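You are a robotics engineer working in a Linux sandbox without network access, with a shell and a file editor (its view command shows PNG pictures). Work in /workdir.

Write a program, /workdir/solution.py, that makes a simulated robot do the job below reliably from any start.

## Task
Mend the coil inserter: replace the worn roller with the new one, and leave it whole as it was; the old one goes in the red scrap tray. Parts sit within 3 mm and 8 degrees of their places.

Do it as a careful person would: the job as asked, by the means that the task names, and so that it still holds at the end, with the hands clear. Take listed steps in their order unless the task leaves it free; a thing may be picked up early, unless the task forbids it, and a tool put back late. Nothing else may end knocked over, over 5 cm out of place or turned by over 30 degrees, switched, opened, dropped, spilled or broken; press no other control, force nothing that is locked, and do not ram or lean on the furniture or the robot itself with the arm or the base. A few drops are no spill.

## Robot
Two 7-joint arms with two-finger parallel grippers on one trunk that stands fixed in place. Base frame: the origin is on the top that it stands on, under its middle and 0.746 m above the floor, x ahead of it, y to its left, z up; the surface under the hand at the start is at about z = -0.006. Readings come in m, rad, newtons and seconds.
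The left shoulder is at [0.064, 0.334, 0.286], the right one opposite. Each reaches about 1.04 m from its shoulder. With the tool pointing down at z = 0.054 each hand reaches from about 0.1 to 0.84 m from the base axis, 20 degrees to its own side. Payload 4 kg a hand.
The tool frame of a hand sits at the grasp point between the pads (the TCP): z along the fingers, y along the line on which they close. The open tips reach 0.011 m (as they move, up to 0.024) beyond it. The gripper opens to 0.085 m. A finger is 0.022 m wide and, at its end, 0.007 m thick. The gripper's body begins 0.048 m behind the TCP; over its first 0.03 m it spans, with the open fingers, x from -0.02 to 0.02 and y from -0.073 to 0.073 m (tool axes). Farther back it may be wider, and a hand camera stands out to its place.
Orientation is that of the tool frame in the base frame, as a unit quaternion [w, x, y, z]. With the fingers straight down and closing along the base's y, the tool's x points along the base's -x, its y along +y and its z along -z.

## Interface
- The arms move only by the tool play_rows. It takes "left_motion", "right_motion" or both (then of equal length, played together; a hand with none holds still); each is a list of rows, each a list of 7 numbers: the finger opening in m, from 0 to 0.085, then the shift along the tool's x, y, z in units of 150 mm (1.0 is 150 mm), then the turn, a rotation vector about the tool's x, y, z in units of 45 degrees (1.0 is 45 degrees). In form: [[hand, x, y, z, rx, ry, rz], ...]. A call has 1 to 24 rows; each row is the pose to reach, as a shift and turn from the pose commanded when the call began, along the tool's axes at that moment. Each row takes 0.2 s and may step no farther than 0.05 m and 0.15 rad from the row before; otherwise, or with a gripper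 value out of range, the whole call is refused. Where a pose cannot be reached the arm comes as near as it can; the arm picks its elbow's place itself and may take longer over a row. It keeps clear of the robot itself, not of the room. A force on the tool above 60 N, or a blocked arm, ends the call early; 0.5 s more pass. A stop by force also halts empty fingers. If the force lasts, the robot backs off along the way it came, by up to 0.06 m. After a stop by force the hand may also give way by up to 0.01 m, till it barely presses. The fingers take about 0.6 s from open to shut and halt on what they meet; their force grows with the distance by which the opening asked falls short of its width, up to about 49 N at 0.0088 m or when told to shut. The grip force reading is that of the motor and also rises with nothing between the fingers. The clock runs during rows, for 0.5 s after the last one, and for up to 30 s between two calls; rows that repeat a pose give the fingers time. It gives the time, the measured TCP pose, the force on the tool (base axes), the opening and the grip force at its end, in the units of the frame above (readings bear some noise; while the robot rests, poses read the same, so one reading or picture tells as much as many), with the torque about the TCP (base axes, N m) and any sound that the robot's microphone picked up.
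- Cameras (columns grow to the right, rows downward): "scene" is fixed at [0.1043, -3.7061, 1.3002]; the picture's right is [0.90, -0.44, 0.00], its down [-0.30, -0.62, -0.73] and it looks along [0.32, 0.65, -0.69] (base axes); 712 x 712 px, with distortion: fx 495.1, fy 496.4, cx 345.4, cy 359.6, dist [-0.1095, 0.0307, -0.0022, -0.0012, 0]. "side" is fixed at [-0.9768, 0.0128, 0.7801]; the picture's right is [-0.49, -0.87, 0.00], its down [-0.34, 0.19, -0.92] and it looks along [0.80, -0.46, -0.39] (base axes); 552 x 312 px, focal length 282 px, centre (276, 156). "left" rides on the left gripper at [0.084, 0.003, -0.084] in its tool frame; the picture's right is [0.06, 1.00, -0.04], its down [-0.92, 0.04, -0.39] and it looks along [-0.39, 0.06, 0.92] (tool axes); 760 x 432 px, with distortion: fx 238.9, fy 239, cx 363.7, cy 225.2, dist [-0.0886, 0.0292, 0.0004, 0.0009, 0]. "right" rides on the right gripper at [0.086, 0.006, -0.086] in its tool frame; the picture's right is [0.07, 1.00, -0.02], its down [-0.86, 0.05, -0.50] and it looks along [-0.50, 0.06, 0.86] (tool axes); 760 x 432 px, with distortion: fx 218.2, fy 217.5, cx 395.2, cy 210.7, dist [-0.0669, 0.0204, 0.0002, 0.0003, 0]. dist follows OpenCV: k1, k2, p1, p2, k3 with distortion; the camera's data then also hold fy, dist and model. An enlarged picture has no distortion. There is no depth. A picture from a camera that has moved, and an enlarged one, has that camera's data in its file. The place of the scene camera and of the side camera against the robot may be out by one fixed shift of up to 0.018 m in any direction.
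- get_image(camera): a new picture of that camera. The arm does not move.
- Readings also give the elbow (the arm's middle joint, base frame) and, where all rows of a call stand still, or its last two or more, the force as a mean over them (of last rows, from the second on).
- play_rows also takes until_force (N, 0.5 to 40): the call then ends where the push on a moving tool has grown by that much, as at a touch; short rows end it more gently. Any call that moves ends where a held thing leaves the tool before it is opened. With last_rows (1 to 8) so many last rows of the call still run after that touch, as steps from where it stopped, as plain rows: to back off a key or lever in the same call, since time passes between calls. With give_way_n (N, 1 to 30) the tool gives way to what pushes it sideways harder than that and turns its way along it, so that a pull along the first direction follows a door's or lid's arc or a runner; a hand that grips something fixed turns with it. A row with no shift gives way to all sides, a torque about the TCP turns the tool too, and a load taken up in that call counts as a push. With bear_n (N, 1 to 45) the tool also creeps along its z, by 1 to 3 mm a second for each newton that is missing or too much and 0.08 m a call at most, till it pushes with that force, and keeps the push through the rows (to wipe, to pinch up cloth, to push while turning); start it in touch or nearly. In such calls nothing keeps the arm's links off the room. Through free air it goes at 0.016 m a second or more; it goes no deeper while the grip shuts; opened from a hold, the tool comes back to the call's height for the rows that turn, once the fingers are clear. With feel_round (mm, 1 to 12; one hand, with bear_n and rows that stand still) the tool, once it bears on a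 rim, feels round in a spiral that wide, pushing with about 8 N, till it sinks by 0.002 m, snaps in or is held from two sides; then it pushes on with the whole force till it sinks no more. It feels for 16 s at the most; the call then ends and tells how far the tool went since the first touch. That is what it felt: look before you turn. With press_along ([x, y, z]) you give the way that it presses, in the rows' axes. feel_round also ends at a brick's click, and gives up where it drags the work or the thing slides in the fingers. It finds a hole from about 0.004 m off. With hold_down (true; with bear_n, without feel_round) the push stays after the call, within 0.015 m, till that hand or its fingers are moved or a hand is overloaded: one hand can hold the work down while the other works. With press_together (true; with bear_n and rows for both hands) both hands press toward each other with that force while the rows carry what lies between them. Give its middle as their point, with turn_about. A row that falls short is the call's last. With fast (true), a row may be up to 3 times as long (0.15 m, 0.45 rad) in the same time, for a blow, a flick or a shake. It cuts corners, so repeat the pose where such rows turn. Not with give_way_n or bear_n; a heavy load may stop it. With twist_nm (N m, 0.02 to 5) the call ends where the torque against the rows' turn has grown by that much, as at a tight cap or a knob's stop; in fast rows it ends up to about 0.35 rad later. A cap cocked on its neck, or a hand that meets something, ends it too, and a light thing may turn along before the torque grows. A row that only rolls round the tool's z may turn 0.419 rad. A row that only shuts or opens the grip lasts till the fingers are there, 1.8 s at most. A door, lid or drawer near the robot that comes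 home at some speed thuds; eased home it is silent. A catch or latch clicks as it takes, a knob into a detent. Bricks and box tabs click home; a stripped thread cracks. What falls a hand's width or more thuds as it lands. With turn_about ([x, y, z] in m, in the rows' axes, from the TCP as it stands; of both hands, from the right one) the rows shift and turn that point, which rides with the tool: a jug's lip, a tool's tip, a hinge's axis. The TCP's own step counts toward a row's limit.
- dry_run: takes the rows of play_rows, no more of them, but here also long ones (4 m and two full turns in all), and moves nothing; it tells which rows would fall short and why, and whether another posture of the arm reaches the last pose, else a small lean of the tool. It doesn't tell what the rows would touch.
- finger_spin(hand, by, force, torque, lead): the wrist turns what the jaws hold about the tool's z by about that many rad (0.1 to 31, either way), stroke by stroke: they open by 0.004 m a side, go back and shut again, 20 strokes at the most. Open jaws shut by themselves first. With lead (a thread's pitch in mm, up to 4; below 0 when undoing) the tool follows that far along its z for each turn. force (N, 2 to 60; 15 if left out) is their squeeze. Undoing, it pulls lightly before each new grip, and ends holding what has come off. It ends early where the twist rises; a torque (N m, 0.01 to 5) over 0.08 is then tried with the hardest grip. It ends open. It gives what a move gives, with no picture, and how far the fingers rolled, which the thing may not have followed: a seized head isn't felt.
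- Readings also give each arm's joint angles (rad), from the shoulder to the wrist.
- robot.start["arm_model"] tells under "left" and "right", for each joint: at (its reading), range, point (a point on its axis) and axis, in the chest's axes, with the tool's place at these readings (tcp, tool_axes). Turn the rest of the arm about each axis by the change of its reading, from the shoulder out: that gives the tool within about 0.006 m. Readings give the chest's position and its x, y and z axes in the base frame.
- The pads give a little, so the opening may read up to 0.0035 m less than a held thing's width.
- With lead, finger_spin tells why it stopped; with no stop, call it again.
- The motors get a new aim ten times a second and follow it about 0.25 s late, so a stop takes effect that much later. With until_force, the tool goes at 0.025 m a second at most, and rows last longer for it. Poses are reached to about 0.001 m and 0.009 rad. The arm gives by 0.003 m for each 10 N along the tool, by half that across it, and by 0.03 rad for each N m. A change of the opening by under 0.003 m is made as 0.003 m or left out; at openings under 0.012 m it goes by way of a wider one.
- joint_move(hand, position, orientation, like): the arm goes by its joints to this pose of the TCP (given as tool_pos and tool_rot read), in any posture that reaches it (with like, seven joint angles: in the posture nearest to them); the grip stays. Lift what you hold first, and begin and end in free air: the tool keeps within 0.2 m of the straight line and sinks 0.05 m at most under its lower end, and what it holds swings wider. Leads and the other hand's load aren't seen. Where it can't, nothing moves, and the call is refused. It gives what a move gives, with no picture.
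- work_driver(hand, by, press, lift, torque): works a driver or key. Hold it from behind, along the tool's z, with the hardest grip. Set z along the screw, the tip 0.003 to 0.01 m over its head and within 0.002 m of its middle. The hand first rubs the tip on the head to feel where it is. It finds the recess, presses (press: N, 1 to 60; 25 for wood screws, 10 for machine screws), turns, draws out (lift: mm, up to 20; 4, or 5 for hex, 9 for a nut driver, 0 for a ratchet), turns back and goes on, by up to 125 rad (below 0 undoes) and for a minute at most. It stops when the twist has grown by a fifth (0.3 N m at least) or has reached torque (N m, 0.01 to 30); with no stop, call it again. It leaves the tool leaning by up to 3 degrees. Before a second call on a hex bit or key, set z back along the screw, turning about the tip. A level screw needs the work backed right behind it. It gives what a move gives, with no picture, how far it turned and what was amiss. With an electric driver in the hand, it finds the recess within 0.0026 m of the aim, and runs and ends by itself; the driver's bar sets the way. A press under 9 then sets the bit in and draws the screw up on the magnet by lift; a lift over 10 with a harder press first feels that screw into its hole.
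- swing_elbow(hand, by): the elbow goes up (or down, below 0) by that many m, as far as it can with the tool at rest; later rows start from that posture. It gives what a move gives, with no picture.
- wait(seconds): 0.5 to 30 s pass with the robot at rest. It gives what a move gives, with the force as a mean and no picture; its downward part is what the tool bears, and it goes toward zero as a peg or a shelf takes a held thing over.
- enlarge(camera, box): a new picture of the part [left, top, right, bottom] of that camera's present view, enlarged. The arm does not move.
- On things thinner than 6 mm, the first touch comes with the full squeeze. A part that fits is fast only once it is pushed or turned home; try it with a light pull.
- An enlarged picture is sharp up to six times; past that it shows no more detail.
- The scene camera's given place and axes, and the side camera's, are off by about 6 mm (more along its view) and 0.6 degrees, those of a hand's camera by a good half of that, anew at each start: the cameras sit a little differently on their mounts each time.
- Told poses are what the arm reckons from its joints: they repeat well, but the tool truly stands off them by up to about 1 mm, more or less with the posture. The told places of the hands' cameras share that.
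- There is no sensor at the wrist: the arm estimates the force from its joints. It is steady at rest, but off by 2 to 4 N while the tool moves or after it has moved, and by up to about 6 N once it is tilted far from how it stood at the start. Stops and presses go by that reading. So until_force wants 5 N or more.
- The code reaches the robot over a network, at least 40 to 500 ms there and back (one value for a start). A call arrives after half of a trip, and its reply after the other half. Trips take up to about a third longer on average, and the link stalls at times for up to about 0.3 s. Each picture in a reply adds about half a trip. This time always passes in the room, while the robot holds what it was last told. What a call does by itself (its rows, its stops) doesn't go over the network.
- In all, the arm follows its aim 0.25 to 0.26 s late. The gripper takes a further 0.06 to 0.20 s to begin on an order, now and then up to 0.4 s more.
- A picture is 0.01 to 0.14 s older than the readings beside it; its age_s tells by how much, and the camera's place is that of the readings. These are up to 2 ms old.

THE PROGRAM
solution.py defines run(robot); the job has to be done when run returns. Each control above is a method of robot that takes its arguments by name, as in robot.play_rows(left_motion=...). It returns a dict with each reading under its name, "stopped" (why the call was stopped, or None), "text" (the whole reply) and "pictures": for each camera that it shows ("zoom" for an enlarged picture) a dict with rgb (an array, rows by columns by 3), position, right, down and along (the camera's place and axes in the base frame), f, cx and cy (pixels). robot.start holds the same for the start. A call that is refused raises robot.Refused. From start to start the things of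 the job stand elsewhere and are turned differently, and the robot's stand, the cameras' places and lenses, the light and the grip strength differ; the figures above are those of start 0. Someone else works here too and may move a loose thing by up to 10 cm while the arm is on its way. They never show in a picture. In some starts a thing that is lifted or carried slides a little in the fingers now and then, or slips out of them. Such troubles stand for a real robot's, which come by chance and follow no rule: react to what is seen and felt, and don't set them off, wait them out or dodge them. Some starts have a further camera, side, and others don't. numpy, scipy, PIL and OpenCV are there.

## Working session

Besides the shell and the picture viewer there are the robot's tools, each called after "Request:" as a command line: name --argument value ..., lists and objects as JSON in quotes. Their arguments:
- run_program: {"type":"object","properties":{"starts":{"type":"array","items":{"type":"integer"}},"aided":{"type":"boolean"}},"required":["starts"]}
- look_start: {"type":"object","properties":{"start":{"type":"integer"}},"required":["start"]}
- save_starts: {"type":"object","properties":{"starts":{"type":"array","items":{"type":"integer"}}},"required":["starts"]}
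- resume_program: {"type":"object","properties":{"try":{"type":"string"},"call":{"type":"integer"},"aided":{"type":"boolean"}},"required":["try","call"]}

Start 0 reads:
time: 0.0
left_tool_pos: [0.4537, -0.0733, 0.3782]
left_tool_rot: [0.0, 0.001, 1.0, 0.0]
left_wrist_force: [0.0, 0.0, 0.0]
left_ft_torque: [0.0, 0.0, 0.0]
left_gripper_width: 0.0852
left_finger_force: 0.0
left_joint angles: [0.799, 0.654, 0.012, 0.696, -0.007, 1.789, 2.353]
left_elbow: [0.243, 0.15, 0.6191]
right_tool_pos: [0.3715, -0.5058, 0.335]
right_tool_rot: [0.0, 0.001, 1.0, 0.0]
right_wrist_force: [0.0, 0.0, 0.0]
right_ft_torque: [0.0, 0.0, 0.0]
right_gripper_width: 0.0852
right_finger_force: 0.1
right_joint angles: [-0.108, 0.113, 0.466, 1.656, -0.052, 1.382, -2.562]
right_elbow: [0.11, -0.342, 0.7041]
chest position: [-0.0001, 0.0, 0.2856]
chest axes: [[1.0, -0.0005, 0.0], [0.0005, 1.0, 0.0], [0.0, 0.0, 1.0]]
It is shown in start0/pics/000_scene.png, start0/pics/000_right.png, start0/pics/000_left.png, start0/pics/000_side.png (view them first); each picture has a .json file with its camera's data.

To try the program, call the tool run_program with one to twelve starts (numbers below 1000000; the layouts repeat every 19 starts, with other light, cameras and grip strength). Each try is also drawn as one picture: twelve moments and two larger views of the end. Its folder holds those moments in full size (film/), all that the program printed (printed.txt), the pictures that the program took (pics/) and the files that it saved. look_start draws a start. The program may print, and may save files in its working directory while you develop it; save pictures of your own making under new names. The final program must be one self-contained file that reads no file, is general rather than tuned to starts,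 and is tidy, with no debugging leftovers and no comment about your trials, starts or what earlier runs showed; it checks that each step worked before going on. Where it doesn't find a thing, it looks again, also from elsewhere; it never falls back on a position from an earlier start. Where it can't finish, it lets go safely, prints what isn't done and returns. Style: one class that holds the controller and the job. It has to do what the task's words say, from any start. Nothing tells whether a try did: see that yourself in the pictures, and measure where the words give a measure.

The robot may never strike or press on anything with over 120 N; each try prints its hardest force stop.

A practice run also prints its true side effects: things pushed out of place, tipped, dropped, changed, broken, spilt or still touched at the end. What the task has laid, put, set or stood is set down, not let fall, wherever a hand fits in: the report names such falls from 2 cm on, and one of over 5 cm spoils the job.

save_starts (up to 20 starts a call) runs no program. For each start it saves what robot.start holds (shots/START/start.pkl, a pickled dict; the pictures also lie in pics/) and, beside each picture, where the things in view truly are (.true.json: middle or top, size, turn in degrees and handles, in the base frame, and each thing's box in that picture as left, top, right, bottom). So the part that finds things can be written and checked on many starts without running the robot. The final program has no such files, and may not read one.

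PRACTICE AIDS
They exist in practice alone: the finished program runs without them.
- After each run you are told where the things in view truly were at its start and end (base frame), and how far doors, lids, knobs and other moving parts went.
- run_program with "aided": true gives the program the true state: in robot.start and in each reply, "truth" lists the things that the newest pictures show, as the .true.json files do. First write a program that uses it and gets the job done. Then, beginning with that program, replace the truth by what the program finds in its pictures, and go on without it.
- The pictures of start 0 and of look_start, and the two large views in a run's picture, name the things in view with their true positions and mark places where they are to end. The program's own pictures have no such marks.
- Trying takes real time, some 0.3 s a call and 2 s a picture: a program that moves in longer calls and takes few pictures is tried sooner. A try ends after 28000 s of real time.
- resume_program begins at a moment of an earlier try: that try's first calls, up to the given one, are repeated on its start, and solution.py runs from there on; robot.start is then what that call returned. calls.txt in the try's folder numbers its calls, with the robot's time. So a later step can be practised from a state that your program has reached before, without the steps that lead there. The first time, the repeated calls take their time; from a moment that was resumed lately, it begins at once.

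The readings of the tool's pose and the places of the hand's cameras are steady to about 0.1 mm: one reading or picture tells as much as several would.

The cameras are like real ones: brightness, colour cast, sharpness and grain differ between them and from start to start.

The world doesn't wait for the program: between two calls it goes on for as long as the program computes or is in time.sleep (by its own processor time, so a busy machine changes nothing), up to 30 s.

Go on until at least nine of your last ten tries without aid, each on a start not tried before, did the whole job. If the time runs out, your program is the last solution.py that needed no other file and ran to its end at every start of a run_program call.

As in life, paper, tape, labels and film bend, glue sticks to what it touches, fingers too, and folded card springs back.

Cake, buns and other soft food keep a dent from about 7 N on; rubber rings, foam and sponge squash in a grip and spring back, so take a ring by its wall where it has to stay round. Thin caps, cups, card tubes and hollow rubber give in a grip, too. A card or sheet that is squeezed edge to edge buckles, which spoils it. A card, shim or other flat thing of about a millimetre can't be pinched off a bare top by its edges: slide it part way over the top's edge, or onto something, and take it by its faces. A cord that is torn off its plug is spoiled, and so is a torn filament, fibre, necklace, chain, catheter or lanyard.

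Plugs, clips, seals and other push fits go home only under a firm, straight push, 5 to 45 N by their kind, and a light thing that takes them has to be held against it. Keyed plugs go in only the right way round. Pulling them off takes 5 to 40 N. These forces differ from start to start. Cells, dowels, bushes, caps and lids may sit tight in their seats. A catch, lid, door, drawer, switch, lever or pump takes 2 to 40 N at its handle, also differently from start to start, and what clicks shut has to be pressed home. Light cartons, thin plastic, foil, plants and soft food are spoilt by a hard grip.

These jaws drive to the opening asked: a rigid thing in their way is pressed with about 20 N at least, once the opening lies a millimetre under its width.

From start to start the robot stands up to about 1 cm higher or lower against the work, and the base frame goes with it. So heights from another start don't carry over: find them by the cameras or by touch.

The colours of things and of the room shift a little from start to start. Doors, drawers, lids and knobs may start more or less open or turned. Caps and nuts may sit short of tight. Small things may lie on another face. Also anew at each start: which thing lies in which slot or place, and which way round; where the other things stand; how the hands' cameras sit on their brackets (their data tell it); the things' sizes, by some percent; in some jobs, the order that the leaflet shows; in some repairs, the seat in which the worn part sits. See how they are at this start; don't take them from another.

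```bash
cd /workdir; ls -laR . | head -50; for f in start0/pics/*.json; do echo $f; cat $f; echo; done; nproc; free -g; python3 -c "import cv2,scipy,numpy,sys;print(cv2.__version__,scipy.__version__,numpy.__version__,sys.version)"
```

```text
.:
total 16
drwxr-xr-x  4 agent agent 4096 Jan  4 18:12 .
drwxr-xr-x 22 root  root  4096 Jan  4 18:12 ..
drwxr-xr-x  2 agent agent 4096 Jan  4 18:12 pics
drwxr-xr-x  3 agent agent 4096 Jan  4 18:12 start0

./pics:
total 8
drwxr-xr-x 2 agent agent 4096 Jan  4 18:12 .
drwxr-xr-x 4 agent agent 4096 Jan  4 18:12 ..

./start0:
total 12
drwxr-xr-x 3 agent agent 4096 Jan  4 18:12 .
drwxr-xr-x 4 agent agent 4096 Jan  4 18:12 ..
drwxr-xr-x 2 agent agent 4096 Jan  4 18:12 pics

./start0/pics:
total 1748
drwxr-xr-x 2 agent agent   4096 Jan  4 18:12 .
drwxr-xr-x 3 agent agent   4096 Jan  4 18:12 ..
-rw-r--r-- 1 agent agent    275 Jan  1  1970 000_left.json
-rw-r--r-- 1 agent agent 470689 Jan  1  1970 000_left.png
-rw-r--r-- 1 agent agent    275 Jan  1  1970 000_right.json
-rw-r--r-- 1 agent agent 385185 Jan  1  1970 000_right.png
-rw-r--r-- 1 agent agent    279 Jan  1  1970 000_scene.json
-rw-r--r-- 1 agent agent 630707 Jan  1  1970 000_scene.png
-rw-r--r-- 1 agent agent    198 Jan  1  1970 000_side.json
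-rw-r--r-- 1 agent agent 273345 Jan  1  1970 000_side.png
start0/pics/000_left.json
{"position": [0.3703, -0.0719, 0.4616], "right": [-0.06, 0.9974, 0.0395], "down": [0.9212, 0.0401, 0.3868], "along": [0.3842, 0.0596, -0.9213], "f": 238.9, "cx": 363.7, "cy": 225.2, "fy": 239.0, "dist": [-0.0886, 0.0292, 0.0004, 0.0009, 0], "model": "radial", "age_s": 0.042}
start0/pics/000_right.json
{"position": [0.286, -0.4998, 0.4207], "right": [-0.0691, 0.9973, 0.0255], "down": [0.864, 0.0471, 0.5014], "along": [0.4988, 0.0567, -0.8649], "f": 218.2, "cx": 395.2, "cy": 210.7, "fy": 217.5, "dist": [-0.0669, 0.0204, 0.0002, 0.0003, 0], "model": "radial", "age_s": 0.041}
start0/pics/000_scene.json
{"position": [0.1043, -3.7061, 1.3002], "right": [0.8965, -0.4431, 0.0], "down": [-0.3045, -0.6161, -0.7265], "along": [0.3219, 0.6513, -0.6872], "f": 495.1, "cx": 345.4, "cy": 359.6, "fy": 496.4, "dist": [-0.1095, 0.0307, -0.0022, -0.0012, 0], "model": "radial", "age_s": 0.029}
start0/pics/000_side.json
{"position": [-0.9768, 0.0128, 0.7801], "right": [-0.4948, -0.869, 0.0], "down": [-0.3413, 0.1943, -0.9196], "along": [0.7992, -0.455, -0.3928], "f": 282.4, "cx": 276.0, "cy": 156.0, "age_s": 0.033}
2
               total        used        free      shared  buff/cache   available
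Mem:               3           0           3           0           0           3
Swap:              0           0           0
4.12.0 1.16.1 2.3.5 3.13.15 (main, Aug  5 2026, 12:25:43) [GCC 15.3.0]
```

View /workdir/start0/pics/000_scene.png

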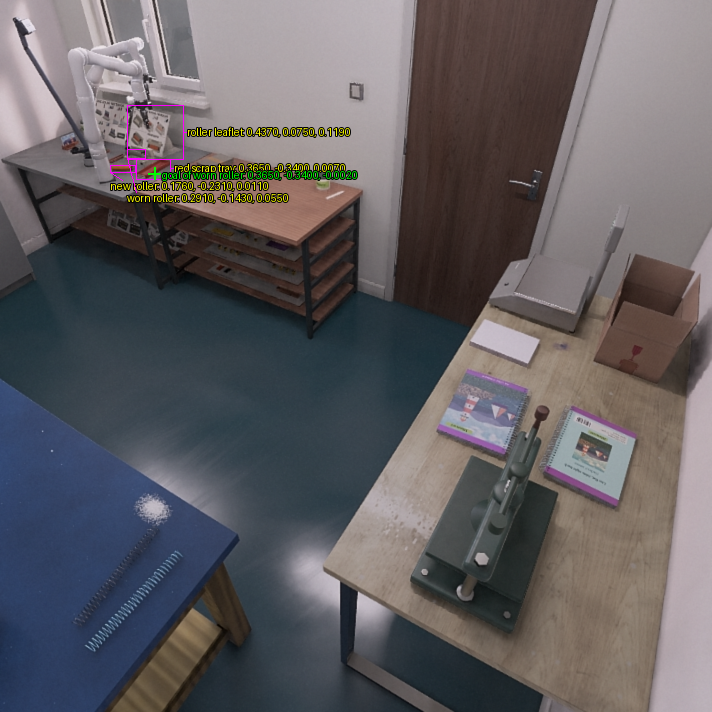

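View /workdir/start0/pics/000_right.png

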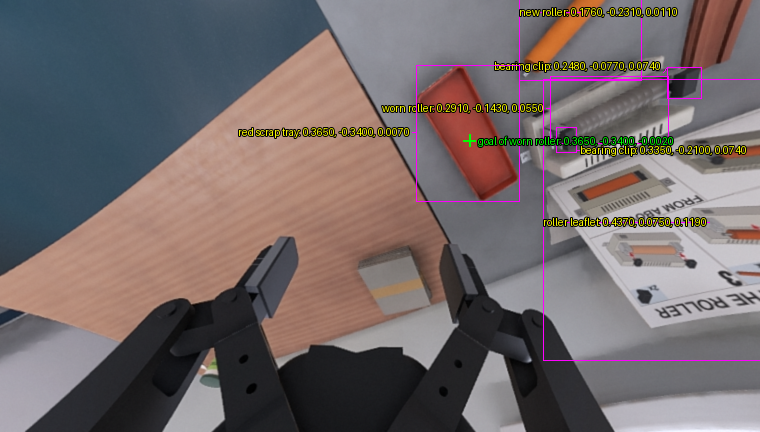

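View /workdir/start0/pics/000_left.png

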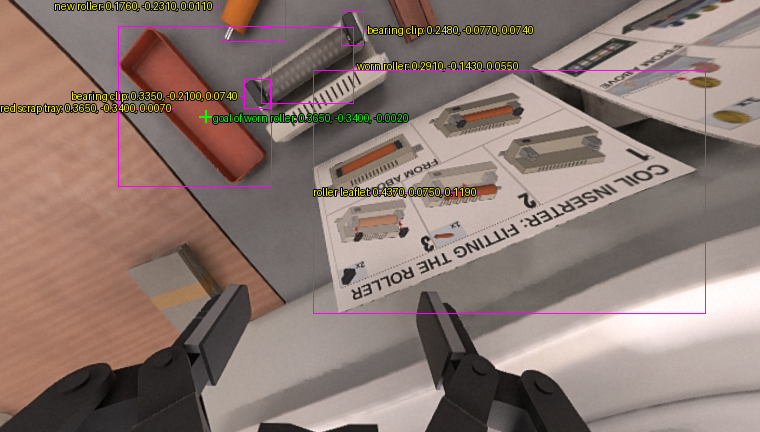

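View /workdir/start0/pics/000_side.png

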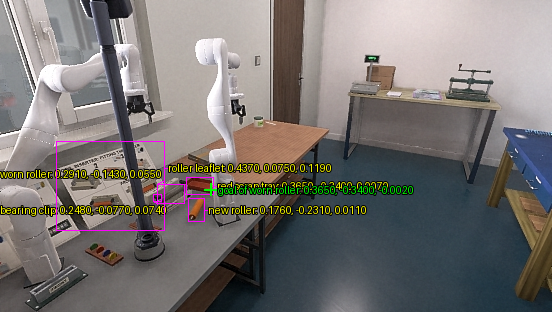

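Request:
save_starts --starts '[0,1,2,3,4,5,6,7,8,9,10,11,12,13,14,15,16,17,18]'

```text
shots/0: start.pkl, pics/000_scene.true.json, pics/000_right.true.json, pics/000_left.true.json, pics/000_side.true.json
shots/1: start.pkl, pics/000_scene.true.json, pics/000_right.true.json, pics/000_left.true.json, pics/000_side.true.json
shots/2: start.pkl, pics/000_scene.true.json, pics/000_right.true.json, pics/000_left.true.json, pics/000_side.true.json
shots/3: start.pkl, pics/000_scene.true.json, pics/000_right.true.json, pics/000_left.true.json, pics/000_side.true.json
shots/4: start.pkl, pics/000_scene.true.json, pics/000_right.true.json, pics/000_left.true.json, pics/000_side.true.json
shots/5: start.pkl, pics/000_scene.true.json, pics/000_right.true.json, pics/000_left.true.json, pics/000_side.true.json
shots/6: start.pkl, pics/000_scene.true.json, pics/000_right.true.json, pics/000_left.true.json, pics/000_side.true.json
shots/7: start.pkl, pics/000_scene.true.json, pics/000_right.true.json, pics/000_left.true.json, pics/000_side.true.json
shots/8: start.pkl, pics/000_scene.true.json, pics/000_right.true.json, pics/000_left.true.json, pics/000_side.true.json
shots/9: start.pkl, pics/000_scene.true.json, pics/000_right.true.json, pics/000_left.true.json, pics/000_side.true.json
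shots/10: start.pkl, pics/000_scene.true.json, pics/000_right.true.json, pics/000_left.true.json, pics/000_side.true.json
shots/11: start.pkl, pics/000_scene.true.json, pics/000_right.true.json, pics/000_left.true.json, pics/000_side.true.json
shots/12: start.pkl, pics/000_scene.true.json, pics/000_right.true.json, pics/000_left.true.json, pics/000_side.true.json
shots/13: start.pkl, pics/000_scene.true.json, pics/000_right.true.json, pics/000_left.true.json, pics/000_side.true.json
shots/14: start.pkl, pics/000_scene.true.json, pics/000_right.true.json, pics/000_left.true.json, pics/000_side.true.json
shots/15: start.pkl, pics/000_scene.true.json, pics/000_right.true.json, pics/000_left.true.json, pics/000_side.true.json
shots/16: start.pkl, pics/000_scene.true.json, pics/000_right.true.json, pics/000_left.true.json, pics/000_side.true.json
shots/17: start.pkl, pics/000_scene.true.json, pics/000_right.true.json, pics/000_left.true.json, pics/000_side.true.json
shots/18: start.pkl, pics/000_scene.true.json, pics/000_right.true.json, pics/000_left.true.json, pics/000_side.true.json
```

```bash
cd /workdir; ls -R shots/0; for f in shots/0/pics/*.true.json; do echo $f; cat $f; echo; done; python3 -c "
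import pickle
d=pickle.load(open('shots/0/start.pkl','rb'))
for k,v in d.items():
    if k=='pictures':
        for c,p in v.items(): print(c,{a:(b if a!='rgb' else b.shape) for a,b in p.items()})
    else: print(k,':',v)
"
```

```text
shots/0:
pics
start.pkl

shots/0/pics:
000_left.json
000_left.png
000_left.true.json
000_right.json
000_right.png
000_right.true.json
000_scene.json
000_scene.png
000_scene.true.json
000_side.json
000_side.png
000_side.true.json
shots/0/pics/000_left.true.json
{"time_s": 0.0, "things": [{"name": "new roller", "centre": [0.176, -0.231, 0.011], "size": [0.178, 0.034, 0.034], "yaw": 147.0, "tilt": 0, "foot_top_z": [-0.006, 0.027], "box": [219, -78, 285, 41]}, {"name": "bearing clip", "centre": [0.248, -0.077, 0.074], "size": [0.015, 0.034, 0.026], "yaw": -57.0, "tilt": 0, "foot_top_z": [0.061, 0.087], "box": [341, 11, 363, 45]}, {"name": "bearing clip", "centre": [0.335, -0.21, 0.074], "size": [0.015, 0.034, 0.026], "yaw": -57.0, "tilt": 0, "foot_top_z": [0.061, 0.087], "box": [244, 79, 270, 108]}, {"name": "worn roller", "centre": [0.291, -0.143, 0.055], "size": [0.178, 0.034, 0.034], "yaw": -57.0, "tilt": 0, "foot_top_z": [0.039, 0.072], "box": [261, 27, 353, 103]}, {"name": "scrap tray", "top": [0.365, -0.34, -0.002], "size": [0.083, 0.243], "yaw": -49.0}, {"name": "roller leaflet", "centre": [0.437, 0.075, 0.119], "size": [0.397, 0.182, 0.251], "yaw": -61.0, "tilt": 0, "foot_top_z": [-0.006, 0.245], "box": [313, 70, 705, 313]}, {"name": "red scrap tray", "centre": [0.365, -0.34, 0.007], "size": [0.089, 0.249, 0.026], "yaw": -49.0, "tilt": 0, "foot_top_z": [-0.006, 0.02], "box": [118, 26, 271, 186]}]}
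shots/0/pics/000_right.true.json
{"time_s": 0.0, "things": [{"name": "new roller", "centre": [0.176, -0.231, 0.011], "size": [0.178, 0.034, 0.034], "yaw": 147.0, "tilt": 0, "foot_top_z": [-0.006, 0.027], "box": [519, -58, 641, 80]}, {"name": "bearing clip", "centre": [0.248, -0.077, 0.074], "size": [0.015, 0.034, 0.026], "yaw": -57.0, "tilt": 0, "foot_top_z": [0.061, 0.087], "box": [667, 67, 701, 98]}, {"name": "bearing clip", "centre": [0.335, -0.21, 0.074], "size": [0.015, 0.034, 0.026], "yaw": -57.0, "tilt": 0, "foot_top_z": [0.061, 0.087], "box": [556, 127, 576, 152]}, {"name": "worn roller", "centre": [0.291, -0.143, 0.055], "size": [0.178, 0.034, 0.034], "yaw": -57.0, "tilt": 0, "foot_top_z": [0.039, 0.072], "box": [550, 76, 668, 143]}, {"name": "scrap tray", "top": [0.365, -0.34, -0.002], "size": [0.083, 0.243], "yaw": -49.0}, {"name": "roller leaflet", "centre": [0.437, 0.075, 0.119], "size": [0.397, 0.182, 0.251], "yaw": -61.0, "tilt": 0, "foot_top_z": [-0.006, 0.245], "box": [543, 79, 980, 360]}, {"name": "red scrap tray", "centre": [0.365, -0.34, 0.007], "size": [0.089, 0.249, 0.026], "yaw": -49.0, "tilt": 0, "foot_top_z": [-0.006, 0.02], "box": [416, 65, 519, 201]}]}
shots/0/pics/000_scene.true.json
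{"time_s": 0.0, "things": [{"name": "new roller", "centre": [0.176, -0.231, 0.011], "size": [0.178, 0.034, 0.034], "yaw": 147.0, "tilt": 0, "foot_top_z": [-0.006, 0.027], "box": [110, 165, 135, 172]}, {"name": "bearing clip", "centre": [0.248, -0.077, 0.074], "size": [0.015, 0.034, 0.026], "yaw": -57.0, "tilt": 0, "foot_top_z": [0.061, 0.087]}, {"name": "bearing clip", "centre": [0.335, -0.21, 0.074], "size": [0.015, 0.034, 0.026], "yaw": -57.0, "tilt": 0, "foot_top_z": [0.061, 0.087]}, {"name": "worn roller", "centre": [0.291, -0.143, 0.055], "size": [0.178, 0.034, 0.034], "yaw": -57.0, "tilt": 0, "foot_top_z": [0.039, 0.072], "box": [127, 149, 145, 158]}, {"name": "scrap tray", "top": [0.365, -0.34, -0.002], "size": [0.083, 0.243], "yaw": -49.0}, {"name": "roller leaflet", "centre": [0.437, 0.075, 0.119], "size": [0.397, 0.182, 0.251], "yaw": -61.0, "tilt": 0, "foot_top_z": [-0.006, 0.245], "box": [127, 105, 183, 159]}, {"name": "red scrap tray", "centre": [0.365, -0.34, 0.007], "size": [0.089, 0.249, 0.026], "yaw": -49.0, "tilt": 0, "foot_top_z": [-0.006, 0.02], "box": [136, 159, 170, 179]}]}
shots/0/pics/000_side.true.json
{"time_s": 0.0, "things": [{"name": "new roller", "centre": [0.176, -0.231, 0.011], "size": [0.178, 0.034, 0.034], "yaw": 147.0, "tilt": 0, "foot_top_z": [-0.006, 0.027], "box": [188, 198, 204, 221]}, {"name": "bearing clip", "centre": [0.248, -0.077, 0.074], "size": [0.015, 0.034, 0.026], "yaw": -57.0, "tilt": 0, "foot_top_z": [0.061, 0.087], "box": [153, 194, 161, 201]}, {"name": "bearing clip", "centre": [0.335, -0.21, 0.074], "size": [0.015, 0.034, 0.026], "yaw": -57.0, "tilt": 0, "foot_top_z": [0.061, 0.087]}, {"name": "worn roller", "centre": [0.291, -0.143, 0.055], "size": [0.178, 0.034, 0.034], "yaw": -57.0, "tilt": 0, "foot_top_z": [0.039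, 0.072], "box": [157, 184, 184, 203]}, {"name": "scrap tray", "top": [0.365, -0.34, -0.002], "size": [0.083, 0.243], "yaw": -49.0}, {"name": "roller leaflet", "centre": [0.437, 0.075, 0.119], "size": [0.397, 0.182, 0.251], "yaw": -61.0, "tilt": 0, "foot_top_z": [-0.006, 0.245], "box": [56, 141, 164, 230]}, {"name": "red scrap tray", "centre": [0.365, -0.34, 0.007], "size": [0.089, 0.249, 0.026], "yaw": -49.0, "tilt": 0, "foot_top_z": [-0.006, 0.02], "box": [186, 177, 213, 194]}]}
stopped : None
text : time: 0.0
left_tool_pos: [0.4537, -0.0733, 0.3782]
left_tool_rot: [0.0, 0.001, 1.0, 0.0]
left_wrist_force: [0.0, 0.0, 0.0]
left_ft_torque: [0.0, 0.0, 0.0]
left_gripper_width: 0.0852
left_finger_force: 0.0
left_joint angles: [0.799, 0.654, 0.012, 0.696, -0.007, 1.789, 2.353]
left_elbow: [0.243, 0.15, 0.6191]
right_tool_pos: [0.3715, -0.5058, 0.335]
right_tool_rot: [0.0, 0.001, 1.0, 0.0]
right_wrist_force: [0.0, 0.0, 0.0]
right_ft_torque: [0.0, 0.0, 0.0]
right_gripper_width: 0.0852
right_finger_force: 0.1
right_joint angles: [-0.108, 0.113, 0.466, 1.656, -0.052, 1.382, -2.562]
right_elbow: [0.11, -0.342, 0.7041]
chest position: [-0.0001, 0.0, 0.2856]
chest axes: [[1.0, -0.0005, 0.0], [0.0005, 1.0, 0.0], [0.0, 0.0, 1.0]]
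time : 0.0
left_tool_pos : [0.4537, -0.0733, 0.3782]
left_tool_rot : [0.0, 0.001, 1.0, 0.0]
left_wrist_force : [0.0, 0.0, 0.0]
left_ft_torque : [0.0, 0.0, 0.0]
left_gripper_width : 0.0852
left_finger_force : 0.0
left_joint angles : [0.799, 0.654, 0.012, 0.696, -0.007, 1.789, 2.353]
left_elbow : [0.243, 0.15, 0.6191]
right_tool_pos : [0.3715, -0.5058, 0.335]
right_tool_rot : [0.0, 0.001, 1.0, 0.0]
right_wrist_force : [0.0, 0.0, 0.0]
right_ft_torque : [0.0, 0.0, 0.0]
right_gripper_width : 0.0852
right_finger_force : 0.1
right_joint angles : [-0.108, 0.113, 0.466, 1.656, -0.052, 1.382, -2.562]
right_elbow : [0.11, -0.342, 0.7041]
chest position : [-0.0001, 0.0, 0.2856]
chest axes : [[1.0, -0.0005, 0.0], [0.0005, 1.0, 0.0], [0.0, 0.0, 1.0]]
scene {'position': array([ 0.1043, -3.7061,  1.3002]), 'right': array([ 0.8965, -0.4431,  0.    ]), 'down': array([-0.3045, -0.6161, -0.7265]), 'along': array([ 0.3219,  0.6513, -0.6872]), 'f': 495.1, 'cx': 345.4, 'cy': 359.6, 'fy': 496.4, 'dist': array([-0.1095,  0.0307, -0.0022, -0.0012,  0.    ]), 'model': 'radial', 'age_s': 0.029, 'rgb': (712, 712, 3)}
right {'position': array([ 0.286 , -0.4998,  0.4207]), 'right': array([-0.0691,  0.9973,  0.0255]), 'down': array([0.864 , 0.0471, 0.5014]), 'along': array([ 0.4988,  0.0567, -0.8649]), 'f': 218.2, 'cx': 395.2, 'cy': 210.7, 'fy': 217.5, 'dist': array([-0.0669,  0.0204,  0.0002,  0.0003,  0.    ]), 'model': 'radial', 'age_s': 0.041, 'rgb': (432, 760, 3)}
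left {'position': array([ 0.3703, -0.0719,  0.4616]), 'right': array([-0.06  ,  0.9974,  0.0395]), 'down': array([0.9212, 0.0401, 0.3868]), 'along': array([ 0.3842,  0.0596, -0.9213]), 'f': 238.9, 'cx': 363.7, 'cy': 225.2, 'fy': 239.0, 'dist': array([-0.0886,  0.0292,  0.0004,  0.0009,  0.    ]), 'model': 'radial', 'age_s': 0.042, 'rgb': (432, 760, 3)}
side {'position': array([-0.9768,  0.0128,  0.7801]), 'right': array([-0.4948, -0.869 ,  0.    ]), 'down': array([-0.3413,  0.1943, -0.9196]), 'along': array([ 0.7992, -0.455 , -0.3928]), 'f': 282.4, 'cx': 276.0, 'cy': 156.0, 'age_s': 0.033, 'rgb': (312, 552, 3)}
arm_model : {'left': {'at': [0.79901, 0.65537, 0.01169, 0.69656, -0.00681, 1.78931, 2.35253], 'range': [[-3.05433, 3.05433], [-2.19911, 2.19911], [-3.05433, 3.05433], [0.03491, 2.53073], [-3.05433, 3.05433], [-2.04204, 2.04204], [-3.05433, 3.05433]], 'point': [[0.06, 0.33, -0.1283], [0.0639, 0.3337, 0.0], [0.1578, 0.2463, 0.1668], [0.2427, 0.1499, 0.3336], [0.3812, 0.0007, 0.3788], [0.4538, -0.0729, 0.4018], [0.4537, -0.073, 0.2344]], 'axis': [[0.0, 0.0, -1.0], [0.7167, 0.6974, 0.0], [0.425, -0.4367, 0.7929], [0.7102, 0.704, 0.0071], [0.6861, -0.6943, 0.2172], [0.7112, 0.703, 0.0005], [0.0007, 0.0, -1.0]], 'slides': [False, False, False, False, False, False, False], 'tcp': [0.4538, -0.073, 0.0923], 'tool_axes': [[-1.0, 0.0021, -0.0007], [0.0021, 1.0, 0.0], [0.0007, 0.0, -1.0]]}, 'right': {'at': [-0.10751, 0.11414, 0.46653, 1.65614, -0.05166, 1.383, -2.56179], 'range': [[-3.05433, 3.05433], [-2.19911, 2.19911], [-3.05433, 3.05433], [0.03491, 2.53073], [-3.05433, 3.05433], [-2.04204, 2.04204], [-3.05433, 3.05433]], 'point': [[0.06, -0.33, -0.1283], [0.0594, -0.3353, 0.0], [0.0826, -0.3443, 0.209], [0.1099, -0.3415, 0.4177], [0.2845, -0.4485, 0.3786], [0.3716, -0.5055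, 0.3589], [0.3717, -0.5055, 0.1914]], 'axis': [[0.0, 0.0, 1.0], [0.1073, 0.9942, 0.0], [-0.1133, 0.0122, -0.9935], [0.54, 0.8401, -0.0513], [-0.8213, 0.5393, 0.1861], [0.5488, 0.8359, -0.0005], [-0.0002, 0.0007, 1.0]], 'slides': [False, False, False, False, False, False, False], 'tcp': [0.3717, -0.5056, 0.0494], 'tool_axes': [[-1.0, 0.0011, -0.0002], [0.0011, 1.0, -0.0007], [0.0002, -0.0007, -1.0]]}}
```

```bash
cd /workdir; mkdir -p dev; cat > dev/list.py <<'E'
import pickle,json,glob,sys
import numpy as np
for s in [int(a) for a in sys.argv[1:]] or range(19):
    d=pickle.load(open(f'shots/{s}/start.pkl','rb'))
    print('---',s,d['left_tool_pos'],d['right_tool_pos'],d['left_tool_rot'],d['right_tool_rot'],list(d['pictures']), d['chest position'])
    seen={}
    for f in glob.glob(f'shots/{s}/pics/*.true.json'):
        for t in json.load(open(f))['things']:
            k=(t['name'],tuple(t.get('centre',t.get('top'))))
            seen.setdefault(k,[t,[]])
            if 'box' in t: seen[k][1].append(f.split('_')[-1].split('.')[0])
    for k,(t,c) in sorted(seen.items()):
        print('  ',k[0],k[1],t['size'],t['yaw'],t.get('tilt'),t.get('foot_top_z'),{a:b for a,b in t.items() if a not in('name','centre','top','size','yaw','tilt','foot_top_z','box')} or '')
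E
python3 dev/list.py
```

```text
--- 0 [0.4537, -0.0733, 0.3782] [0.3715, -0.5058, 0.335] [0.0, 0.001, 1.0, 0.0] [0.0, 0.001, 1.0, 0.0] ['scene', 'right', 'left', 'side'] [-0.0001, 0.0, 0.2856]
   bearing clip (0.248, -0.077, 0.074) [0.015, 0.034, 0.026] -57.0 0 [0.061, 0.087] 
   bearing clip (0.335, -0.21, 0.074) [0.015, 0.034, 0.026] -57.0 0 [0.061, 0.087] 
   new roller (0.176, -0.231, 0.011) [0.178, 0.034, 0.034] 147.0 0 [-0.006, 0.027] 
   red scrap tray (0.365, -0.34, 0.007) [0.089, 0.249, 0.026] -49.0 0 [-0.006, 0.02] 
   roller leaflet (0.437, 0.075, 0.119) [0.397, 0.182, 0.251] -61.0 0 [-0.006, 0.245] 
   scrap tray (0.365, -0.34, -0.002) [0.083, 0.243] -49.0 None None 
   worn roller (0.291, -0.143, 0.055) [0.178, 0.034, 0.034] -57.0 0 [0.039, 0.072] 
--- 1 [0.4588, 0.0368, 0.3829] [0.349, -0.3, 0.3491] [0.001, -0.001, 1.0, -0.001] [0.0, -0.001, 1.0, 0.0] ['scene', 'right', 'left', 'side'] [0.0, -0.0, 0.2859]
   bearing clip (0.329, -0.208, 0.081) [0.016, 0.036, 0.028] -95.0 0 [0.067, 0.095] 
   bearing clip (0.343, -0.039, 0.081) [0.016, 0.036, 0.028] -95.0 0 [0.067, 0.095] 
   green binding disc (0.395, 0.248, 0.015) [0.006, 0.032, 0.032] -5.0 2 [-0.002, 0.031] 
   new roller (0.319, 0.153, 0.013) [0.19, 0.036, 0.036] 16.0 0 [-0.005, 0.031] 
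   red binding disc (0.355, 0.251, 0.015) [0.006, 0.032, 0.032] -5.0 2 [-0.002, 0.031] 
   red scrap tray (0.267, -0.337, 0.008) [0.097, 0.249, 0.028] -117.0 0 [-0.005, 0.022] 
   roller leaflet (0.583, -0.225, 0.118) [0.391, 0.179, 0.247] -94.0 0 [-0.005, 0.241] 
   scrap tray (0.267, -0.337, -0.001) [0.091, 0.243] -117.0 None None 
   worn roller (0.336, -0.124, 0.061) [0.19, 0.036, 0.036] -95.0 0 [0.043, 0.079] 
--- 2 [0.5409, -0.0501, 0.2946] [0.4173, -0.468, 0.3198] [0.0, 0.0, 1.0, 0.0] [-0.001, 0.001, 1.0, 0.0] ['scene', 'right', 'left', 'side'] [0.0, 0.0, 0.2858]
   bearing clip (0.327, -0.08, 0.073) [0.015, 0.034, 0.026] -45.0 0 [0.06, 0.086] 
   bearing clip (0.439, -0.193, 0.073) [0.015, 0.034, 0.026] -45.0 0 [0.06, 0.086] 
   new roller (0.105, -0.115, 0.009) [0.178, 0.034, 0.034] 73.0 0 [-0.008, 0.026] 
   red scrap tray (0.46, -0.345, 0.007) [0.087, 0.252, 0.029] -64.0 0 [-0.008, 0.021] 
   roller leaflet (0.538, 0.048, 0.123) [0.415, 0.19, 0.262] -47.0 0 [-0.008, 0.254] 
   scrap tray (0.46, -0.345, -0.004) [0.081, 0.246] -64.0 None None 
   worn roller (0.383, -0.136, 0.054) [0.178, 0.034, 0.034] -45.0 0 [0.037, 0.071] 
--- 3 [0.5412, 0.0481, 0.2984] [0.4291, -0.4204, 0.2997] [0.0, 0.0, 1.0, 0.0] [-0.001, -0.002, 1.0, 0.0] ['scene', 'right', 'left', 'side'] [0.0001, 0.0001, 0.286]
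   banded greyboard pack (0.523, -0.571, 0.025) [0.142, 0.208, 0.018] -97.0 0 [0.016, 0.035] 
   banded greyboard pack (0.523, -0.567, 0.007) [0.142, 0.208, 0.018] -94.0 0 [-0.002, 0.016] 
   bearing clip (0.321, -0.022, 0.08) [0.015, 0.034, 0.027] -89.0 0 [0.067, 0.093] 
   bearing clip (0.324, -0.184, 0.08) [0.015, 0.034, 0.027] -89.0 0 [0.067, 0.093] 
   disc binding leaflet (0.577, 0.441, 0.138) [0.444, 0.204, 0.281] -89.0 0 [-0.002, 0.278] 
   green binding disc (0.341, 0.273, 0.016) [0.006, 0.03, 0.03] 1.0 0 [0.002, 0.031] 
   new roller (0.169, -0.001, 0.015) [0.181, 0.034, 0.034] -174.0 0 [-0.002, 0.032] 
   red binding disc (0.304, 0.272, 0.016) [0.006, 0.03, 0.03] 1.0 0 [0.002, 0.031] 
   red scrap tray (0.283, -0.341, 0.013) [0.088, 0.249, 0.029] -88.0 0 [-0.002, 0.027] 
   roller leaflet (0.585, -0.145, 0.138) [0.444, 0.204, 0.281] -88.0 0 [-0.002, 0.278] 
   scrap tray (0.283, -0.341, 0.002) [0.082, 0.243] -88.0 None None 
   worn roller (0.322, -0.103, 0.061) [0.181, 0.034, 0.034] -89.0 0 [0.044, 0.078] 
--- 4 [0.4552, 0.0648, 0.378] [0.4382, -0.3219, 0.2963] [0.0, 0.0, 1.0, 0.0] [0.0, 0.001, 1.0, 0.0] ['scene', 'right', 'left', 'side'] [0.0, -0.0, 0.2857]
   banded greyboard pack (0.649, -0.506, 0.006) [0.147, 0.198, 0.019] -25.0 0 [-0.003, 0.015] 
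   banded greyboard pack (0.652, -0.508, 0.024) [0.147, 0.198, 0.019] -29.0 0 [0.015, 0.034] 
   bearing clip (0.328, 0.035, 0.081) [0.016, 0.035, 0.027] -80.0 0 [0.067, 0.094] 
   bearing clip (0.358, -0.129, 0.081) [0.016, 0.035, 0.027] -80.0 0 [0.067, 0.094] 
   new roller (0.241, 0.007, 0.014) [0.186, 0.035, 0.035] -99.0 0 [-0.003, 0.032] 
   red scrap tray (0.338, -0.303, 0.011) [0.093, 0.239, 0.029] -77.0 0 [-0.003, 0.025] 
   roller leaflet (0.602, 0.009, 0.137) [0.445, 0.204, 0.281] -79.0 0 [-0.003, 0.277] 
   scrap tray (0.338, -0.303, 0.001) [0.087, 0.233] -77.0 None None 
   worn roller (0.343, -0.047, 0.061) [0.186, 0.035, 0.035] -80.0 0 [0.043, 0.079] 
--- 5 [0.4546, 0.0687, 0.3757] [0.3605, -0.2849, 0.3525] [0.0, 0.0, 1.0, -0.001] [0.0, 0.001, 1.0, 0.0] ['scene', 'right', 'left', 'side'] [0.0001, -0.0, 0.2858]
   bearing clip (0.334, -0.198, 0.08) [0.015, 0.033, 0.026] -97.0 0 [0.067, 0.093] 
   bearing clip (0.353, -0.042, 0.08) [0.015, 0.033, 0.026] -97.0 0 [0.067, 0.093] 
   blue binding disc (0.336, 0.259, 0.021) [0.006, 0.034, 0.034] -7.0 2 [0.003, 0.039] 
   green binding disc (0.421, 0.249, 0.021) [0.006, 0.034, 0.034] -7.0 2 [0.003, 0.039] 
   new roller (0.427, 0.1, 0.016) [0.176, 0.033, 0.033] 128.0 0 [0.0, 0.033] 
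   red binding disc (0.378, 0.254, 0.021) [0.006, 0.034, 0.034] -7.0 2 [0.003, 0.039] 
   red scrap tray (0.274, -0.301, 0.013) [0.097, 0.226, 0.026] -91.0 0 [0.0, 0.026] 
   roller leaflet (0.588, -0.179, 0.129) [0.411, 0.188, 0.259] -98.0 0 [0.0, 0.259] 
   scrap tray (0.274, -0.301, 0.003) [0.09, 0.22] -91.0 None None 
   worn roller (0.343, -0.12, 0.061) [0.176, 0.033, 0.033] -97.0 0 [0.044, 0.078] 
   yellow binding disc (0.293, 0.264, 0.021) [0.006, 0.034, 0.034] -7.0 2 [0.003, 0.039] 
--- 6 [0.4393, 0.1386, 0.3406] [0.3727, -0.2691, 0.3357] [0.001, -0.002, 1.0, 0.001] [0.0, 0.0, 1.0, 0.0] ['scene', 'right', 'left', 'side'] [-0.0, 0.0, 0.2857]
   banded greyboard pack (0.551, -0.488, 0.027) [0.146, 0.202, 0.019] -87.0 0 [0.018, 0.036] 
   banded greyboard pack (0.551, -0.484, 0.008) [0.146, 0.202, 0.019] -83.0 0 [-0.001, 0.018] 
   bearing clip (0.331, 0.021, 0.081) [0.015, 0.034, 0.027] -87.0 0 [0.068, 0.094] 
   bearing clip (0.341, -0.14, 0.081) [0.015, 0.034, 0.027] -87.0 0 [0.068, 0.094] 
   blue binding disc (0.263, 0.311, 0.018) [0.006, 0.03, 0.03] 3.0 2 [0.002, 0.033] 
   green binding disc (0.339, 0.316, 0.018) [0.006, 0.03, 0.03] 3.0 0 [0.003, 0.033] 
   new roller (0.401, 0.199, 0.016) [0.181, 0.034, 0.034] -23.0 0 [-0.001, 0.033] 
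   red binding disc (0.301, 0.314, 0.018) [0.006, 0.03, 0.03] 3.0 0 [0.003, 0.033] 
   red scrap tray (0.286, -0.222, 0.014) [0.085, 0.226, 0.029] -93.0 0 [-0.001, 0.028] 
   roller leaflet (0.564, -0.09, 0.133) [0.426, 0.195, 0.269] -88.0 0 [-0.001, 0.268] 
   scrap tray (0.286, -0.222, 0.003) [0.079, 0.221] -93.0 None None 
   worn roller (0.336, -0.06, 0.062) [0.181, 0.034, 0.034] -87.0 0 [0.045, 0.079] 
   yellow binding disc (0.226, 0.309, 0.018) [0.006, 0.03, 0.03] 3.0 0 [0.003, 0.033] 
--- 7 [0.3676, 0.0836, 0.3613] [0.4663, -0.4164, 0.3699] [0.001, -0.001, 1.0, 0.0] [0.001, 0.0, 1.0, 0.0] ['scene', 'right', 'left', 'side'] [0.0002, 0.0001, 0.2856]
   banded greyboard pack (0.582, -0.53, 0.023) [0.14, 0.203, 0.018] -131.0 0 [0.014, 0.032] 
   banded greyboard pack (0.584, -0.527, 0.005) [0.14, 0.203, 0.018] -127.0 0 [-0.004, 0.014] 
   bearing clip (0.346, 0.021, 0.077) [0.015, 0.034, 0.027] -88.0 0 [0.064, 0.091] 
   bearing clip (0.352, -0.141, 0.077) [0.015, 0.034, 0.027] -88.0 0 [0.064, 0.091] 
   blue binding disc (0.284, 0.313, 0.015) [0.006, 0.031, 0.031] 2.0 0 [-0.001, 0.03] 
   green binding disc (0.36, 0.315, 0.015) [0.006, 0.031, 0.031] 2.0 2 [-0.001, 0.031] 
   new roller (0.253, 0.011, 0.013) [0.18, 0.034, 0.034] -79.0 0 [-0.004, 0.03] 
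   red binding disc (0.322, 0.314, 0.015) [0.006, 0.031, 0.031] 2.0 0 [-0.001, 0.03] 
   red scrap tray (0.301, -0.284, 0.009) [0.089, 0.231, 0.026] -75.0 0 [-0.004, 0.022] 
   roller leaflet (0.567, 0.025, 0.135) [0.441, 0.202, 0.279] -91.0 0 [-0.004, 0.275] 
   scrap tray (0.301, -0.284, -0.001) [0.083, 0.225] -75.0 None None 
   worn roller (0.349, -0.06, 0.058) [0.18, 0.034, 0.034] -88.0 0 [0.041, 0.075] 
   yellow binding disc (0.245, 0.311, 0.015) [0.006, 0.031, 0.031] 2.0 2 [-0.001, 0.031] 
--- 8 [0.4574, 0.0475, 0.3862] [0.3898, -0.2441, 0.3059] [0.0, 0.0, 1.0, 0.0] [0.002, -0.001, 1.0, -0.001] ['scene', 'right', 'left', 'side'] [0.0, 0.0001, 0.2859]
   bearing clip (0.363, 0.023, 0.088) [0.017, 0.037, 0.029] -88.0 0 [0.073, 0.102] 
   bearing clip (0.37, -0.154, 0.088) [0.017, 0.037, 0.029] -88.0 0 [0.073, 0.102] 
   new roller (0.166, 0.07, 0.017) [0.198, 0.037, 0.037] -34.0 0 [-0.002, 0.036] 
   red scrap tray (0.378, -0.306, 0.011) [0.087, 0.226, 0.026] -116.0 0 [-0.002, 0.024] 
   roller leaflet (0.579, 0.044, 0.129) [0.415, 0.19, 0.262] -85.0 0 [-0.002, 0.26] 
   scrap tray (0.378, -0.306, 0.002) [0.081, 0.22] -116.0 None None 
   worn roller (0.366, -0.065, 0.067) [0.198, 0.037, 0.037] -88.0 0 [0.048, 0.086] 
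--- 9 [0.4531, 0.0811, 0.3698] [0.4792, -0.2558, 0.2935] [0.0, 0.002, 1.0, -0.001] [0.0, 0.001, 1.0, 0.0] ['scene', 'right', 'left', 'side'] [0.0, -0.0001, 0.2859]
   banded greyboard pack (0.691, -0.477, 0.005) [0.157, 0.203, 0.018] -73.0 0 [-0.004, 0.013] 
   banded greyboard pack (0.692, -0.481, 0.022) [0.157, 0.203, 0.018] -77.0 0 [0.013, 0.031] 
   bearing clip (0.341, 0.029, 0.082) [0.016, 0.036, 0.028] -76.0 0 [0.068, 0.097] 
   bearing clip (0.381, -0.137, 0.082) [0.016, 0.036, 0.028] -76.0 0 [0.068, 0.097] 
   new roller (0.287, 0.124, 0.02) [0.191, 0.036, 0.036] 14.0 1 [0.001, 0.038] 
   red scrap tray (0.331, -0.251, 0.009) [0.093, 0.258, 0.026] 96.0 0 [-0.004, 0.022] 
   roller leaflet (0.602, 0.029, 0.121) [0.397, 0.182, 0.251] -77.0 0 [-0.004, 0.246] 
   scrap tray (0.331, -0.251, -0.001) [0.087, 0.252] 96.0 None None 
   worn roller (0.361, -0.054, 0.062) [0.191, 0.036, 0.036] -76.0 0 [0.044, 0.08] 
--- 10 [0.5433, 0.0094, 0.3012] [0.5066, -0.4222, 0.3061] [0.0, -0.001, 1.0, 0.0] [0.0, 0.0, 1.0, 0.0] ['scene', 'right', 'left', 'side'] [0.0002, 0.0001, 0.2859]
   banded greyboard pack (0.744, -0.252, 0.002) [0.145, 0.202, 0.017] -48.0 0 [-0.006, 0.011] 
   banded greyboard pack (0.747, -0.255, 0.019) [0.145, 0.202, 0.017] -51.0 0 [0.011, 0.027] 
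   bearing clip (0.245, -0.019, 0.076) [0.015, 0.034, 0.027] -50.0 0 [0.063, 0.089] 
   bearing clip (0.348, -0.143, 0.076) [0.015, 0.034, 0.027] -50.0 0 [0.063, 0.089] 
   new roller (0.151, 0.045, 0.017) [0.181, 0.034, 0.034] 40.0 1 [-0.001, 0.034] 
   red scrap tray (0.373, -0.256, 0.008) [0.097, 0.233, 0.028] -70.0 0 [-0.006, 0.022] 
   roller leaflet (0.435, 0.111, 0.129) [0.428, 0.196, 0.27] -51.0 0 [-0.006, 0.264] 
   scrap tray (0.373, -0.256, -0.002) [0.091, 0.228] -70.0 None None 
   worn roller (0.297, -0.081, 0.057) [0.181, 0.034, 0.034] -50.0 0 [0.04, 0.074] 
--- 11 [0.3575, 0.1177, 0.3715] [0.4832, -0.2497, 0.2895] [0.0, 0.0, 1.0, 0.0] [0.001, 0.001, 1.0, 0.001] ['scene', 'right', 'left', 'side'] [-0.0001, 0.0, 0.2858]
   banded greyboard pack (0.646, -0.442, 0.004) [0.146, 0.207, 0.018] -53.0 0 [-0.005, 0.012] 
   banded greyboard pack (0.648, -0.445, 0.021) [0.146, 0.207, 0.018] -57.0 0 [0.012, 0.03] 
   bearing clip (0.293, 0.05, 0.076) [0.015, 0.034, 0.026] -77.0 0 [0.063, 0.089] 
   bearing clip (0.33, -0.106, 0.076) [0.015, 0.034, 0.026] -77.0 0 [0.063, 0.089] 
   green binding disc (0.25, 0.343, 0.013) [0.006, 0.03, 0.03] 13.0 0 [-0.002, 0.028] 
   new roller (0.206, 0.227, 0.012) [0.179, 0.034, 0.034] 17.0 139 [-0.012, 0.035] 
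   red binding disc (0.214, 0.334, 0.013) [0.006, 0.03, 0.03] 13.0 0 [-0.002, 0.028] 
   red scrap tray (0.365, -0.227, 0.009) [0.089, 0.231, 0.029] -95.0 0 [-0.005, 0.024] 
   roller leaflet (0.567, 0.032, 0.13) [0.429, 0.197, 0.271] -77.0 0 [-0.005, 0.265] 
   scrap tray (0.365, -0.227, -0.001) [0.083, 0.225] -95.0 None None 
   worn roller (0.311, -0.028, 0.057) [0.179, 0.034, 0.034] -77.0 0 [0.04, 0.074] 
--- 12 [0.5433, 0.0074, 0.2796] [0.3344, -0.3147, 0.3829] [0.0, 0.001, 1.0, 0.0] [0.0, 0.001, 1.0, 0.0] ['scene', 'right', 'left', 'side'] [0.0, -0.0, 0.2858]
   bearing clip (0.339, -0.058, 0.082) [0.015, 0.034, 0.027] -89.0 0 [0.069, 0.095] 
   bearing clip (0.342, -0.22, 0.082) [0.015, 0.034, 0.027] -89.0 0 [0.069, 0.095] 
   blue binding disc (0.284, 0.235, 0.019) [0.006, 0.03, 0.03] 1.0 0 [0.004, 0.034] 
   disc binding leaflet (0.593, 0.406, 0.136) [0.43, 0.197, 0.272] -89.0 0 [0.0, 0.272] 
   green binding disc (0.359, 0.237, 0.019) [0.006, 0.03, 0.03] 1.0 0 [0.004, 0.034] 
   new roller (0.345, 0.143, 0.017) [0.181, 0.034, 0.034] 163.0 0 [0.0, 0.034] 
   red binding disc (0.321, 0.236, 0.019) [0.006, 0.03, 0.03] 1.0 0 [0.004, 0.034] 
   red scrap tray (0.328, -0.379, 0.014) [0.085, 0.23, 0.029] -96.0 0 [0.0, 0.029] 
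   roller leaflet (0.588, -0.062, 0.136) [0.43, 0.197, 0.272] -90.0 0 [0.0, 0.272] 
   scrap tray (0.328, -0.379, 0.004) [0.079, 0.224] -96.0 None None 
   worn roller (0.34, -0.139, 0.063) [0.181, 0.034, 0.034] -89.0 0 [0.046, 0.08] 
--- 13 [0.5358, 0.0907, 0.2861] [0.456, -0.3928, 0.3535] [0.0, 0.001, 1.0, 0.0] [0.001, 0.0, 1.0, 0.0] ['scene', 'right', 'left', 'side'] [0.0, 0.0001, 0.2858]
   banded greyboard pack (0.628, -0.475, 0.006) [0.15, 0.22, 0.018] -60.0 0 [-0.003, 0.015] 
   banded greyboard pack (0.63, -0.478, 0.024) [0.15, 0.22, 0.018] -64.0 0 [0.015, 0.033] 
   bearing clip (0.311, 0.033, 0.083) [0.016, 0.036, 0.028] -76.0 0 [0.069, 0.097] 
   bearing clip (0.351, -0.133, 0.083) [0.016, 0.036, 0.028] -76.0 0 [0.069, 0.097] 
   green binding disc (0.276, 0.323, 0.018) [0.006, 0.035, 0.035] 14.0 2 [0.001, 0.036] 
   new roller (0.252, 0.069, 0.015) [0.191, 0.036, 0.036] -163.0 0 [-0.003, 0.033] 
   red scrap tray (0.332, -0.297, 0.01) [0.094, 0.223, 0.026] -91.0 0 [-0.003, 0.023] 
   roller leaflet (0.579, -0.091, 0.129) [0.419, 0.192, 0.264] -79.0 0 [-0.003, 0.261] 
   scrap tray (0.332, -0.297, 0.001) [0.087, 0.217] -91.0 None None 
   worn roller (0.331, -0.05, 0.063) [0.191, 0.036, 0.036] -76.0 0 [0.045, 0.081] 
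--- 14 [0.5411, 0.0574, 0.3048] [0.4161, -0.35, 0.3127] [0.0, 0.0, 1.0, -0.001] [0.001, 0.001, 1.0, 0.0] ['scene', 'right', 'left', 'side'] [-0.0, 0.0, 0.2859]
   banded greyboard pack (0.564, -0.472, 0.026) [0.146, 0.196, 0.018] -103.0 0 [0.017, 0.036] 
   banded greyboard pack (0.564, -0.468, 0.008) [0.146, 0.196, 0.018] -100.0 0 [-0.001, 0.017] 
   bearing clip (0.289, 0.028, 0.086) [0.016, 0.037, 0.028] -85.0 0 [0.072, 0.101] 
   bearing clip (0.304, -0.144, 0.086) [0.016, 0.037, 0.028] -85.0 0 [0.072, 0.101] 
   new roller (0.18, 0.016, 0.017) [0.193, 0.037, 0.037] -67.0 0 [-0.001, 0.035] 
   red scrap tray (0.256, -0.239, 0.012) [0.09, 0.224, 0.026] -99.0 0 [-0.001, 0.025] 
   roller leaflet (0.55, -0.085, 0.142) [0.454, 0.208, 0.287] -84.0 0 [-0.001, 0.285] 
   scrap tray (0.256, -0.239, 0.003) [0.084, 0.218] -99.0 None None 
   worn roller (0.297, -0.058, 0.066) [0.193, 0.037, 0.037] -85.0 0 [0.048, 0.084] 
--- 15 [0.4558, -0.0587, 0.384] [0.3789, -0.5623, 0.3602] [0.0, 0.0, 1.0, 0.0] [-0.001, 0.0, 1.0, 0.0] ['scene', 'right', 'left', 'side'] [-0.0001, 0.0, 0.2859]
   banded greyboard pack (0.571, -0.725, 0.021) [0.145, 0.208, 0.017] -99.0 0 [0.013, 0.029] 
   banded greyboard pack (0.572, -0.721, 0.004) [0.145, 0.208, 0.017] -95.0 0 [-0.004, 0.013] 
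   bearing clip (0.315, -0.164, 0.083) [0.016, 0.036, 0.028] -87.0 0 [0.069, 0.097] 
   bearing clip (0.325, -0.336, 0.083) [0.016, 0.036, 0.028] -87.0 0 [0.069, 0.097] 
   green binding disc (0.333, 0.126, 0.017) [0.006, 0.034, 0.034] 3.0 2 [0.0, 0.035] 
   new roller (0.231, -0.288, 0.014) [0.192, 0.036, 0.036] -71.0 0 [-0.004, 0.032] 
   red binding disc (0.29, 0.124, 0.017) [0.006, 0.034, 0.034] 3.0 2 [0.0, 0.035] 
   red scrap tray (0.268, -0.452, 0.01) [0.09, 0.225, 0.028] -88.0 0 [-0.004, 0.024] 
   roller leaflet (0.546, -0.291, 0.121) [0.395, 0.181, 0.249] -85.0 0 [-0.004, 0.245] 
   scrap tray (0.268, -0.452, 0.0) [0.084, 0.22] -88.0 None None Traceback (most recent call last):
  File "/workdir/dev/list.py", line 13, in <module>
    print('  ',k[0],k[1],t['size'],t['yaw'],t.get('tilt'),t.get('foot_top_z'),{a:b for a,b in t.items() if a not in('name','centre','top','size','yaw','tilt','foot_top_z','box')} or '')
                         ~^^^^^^^^
KeyError: 'size'
```

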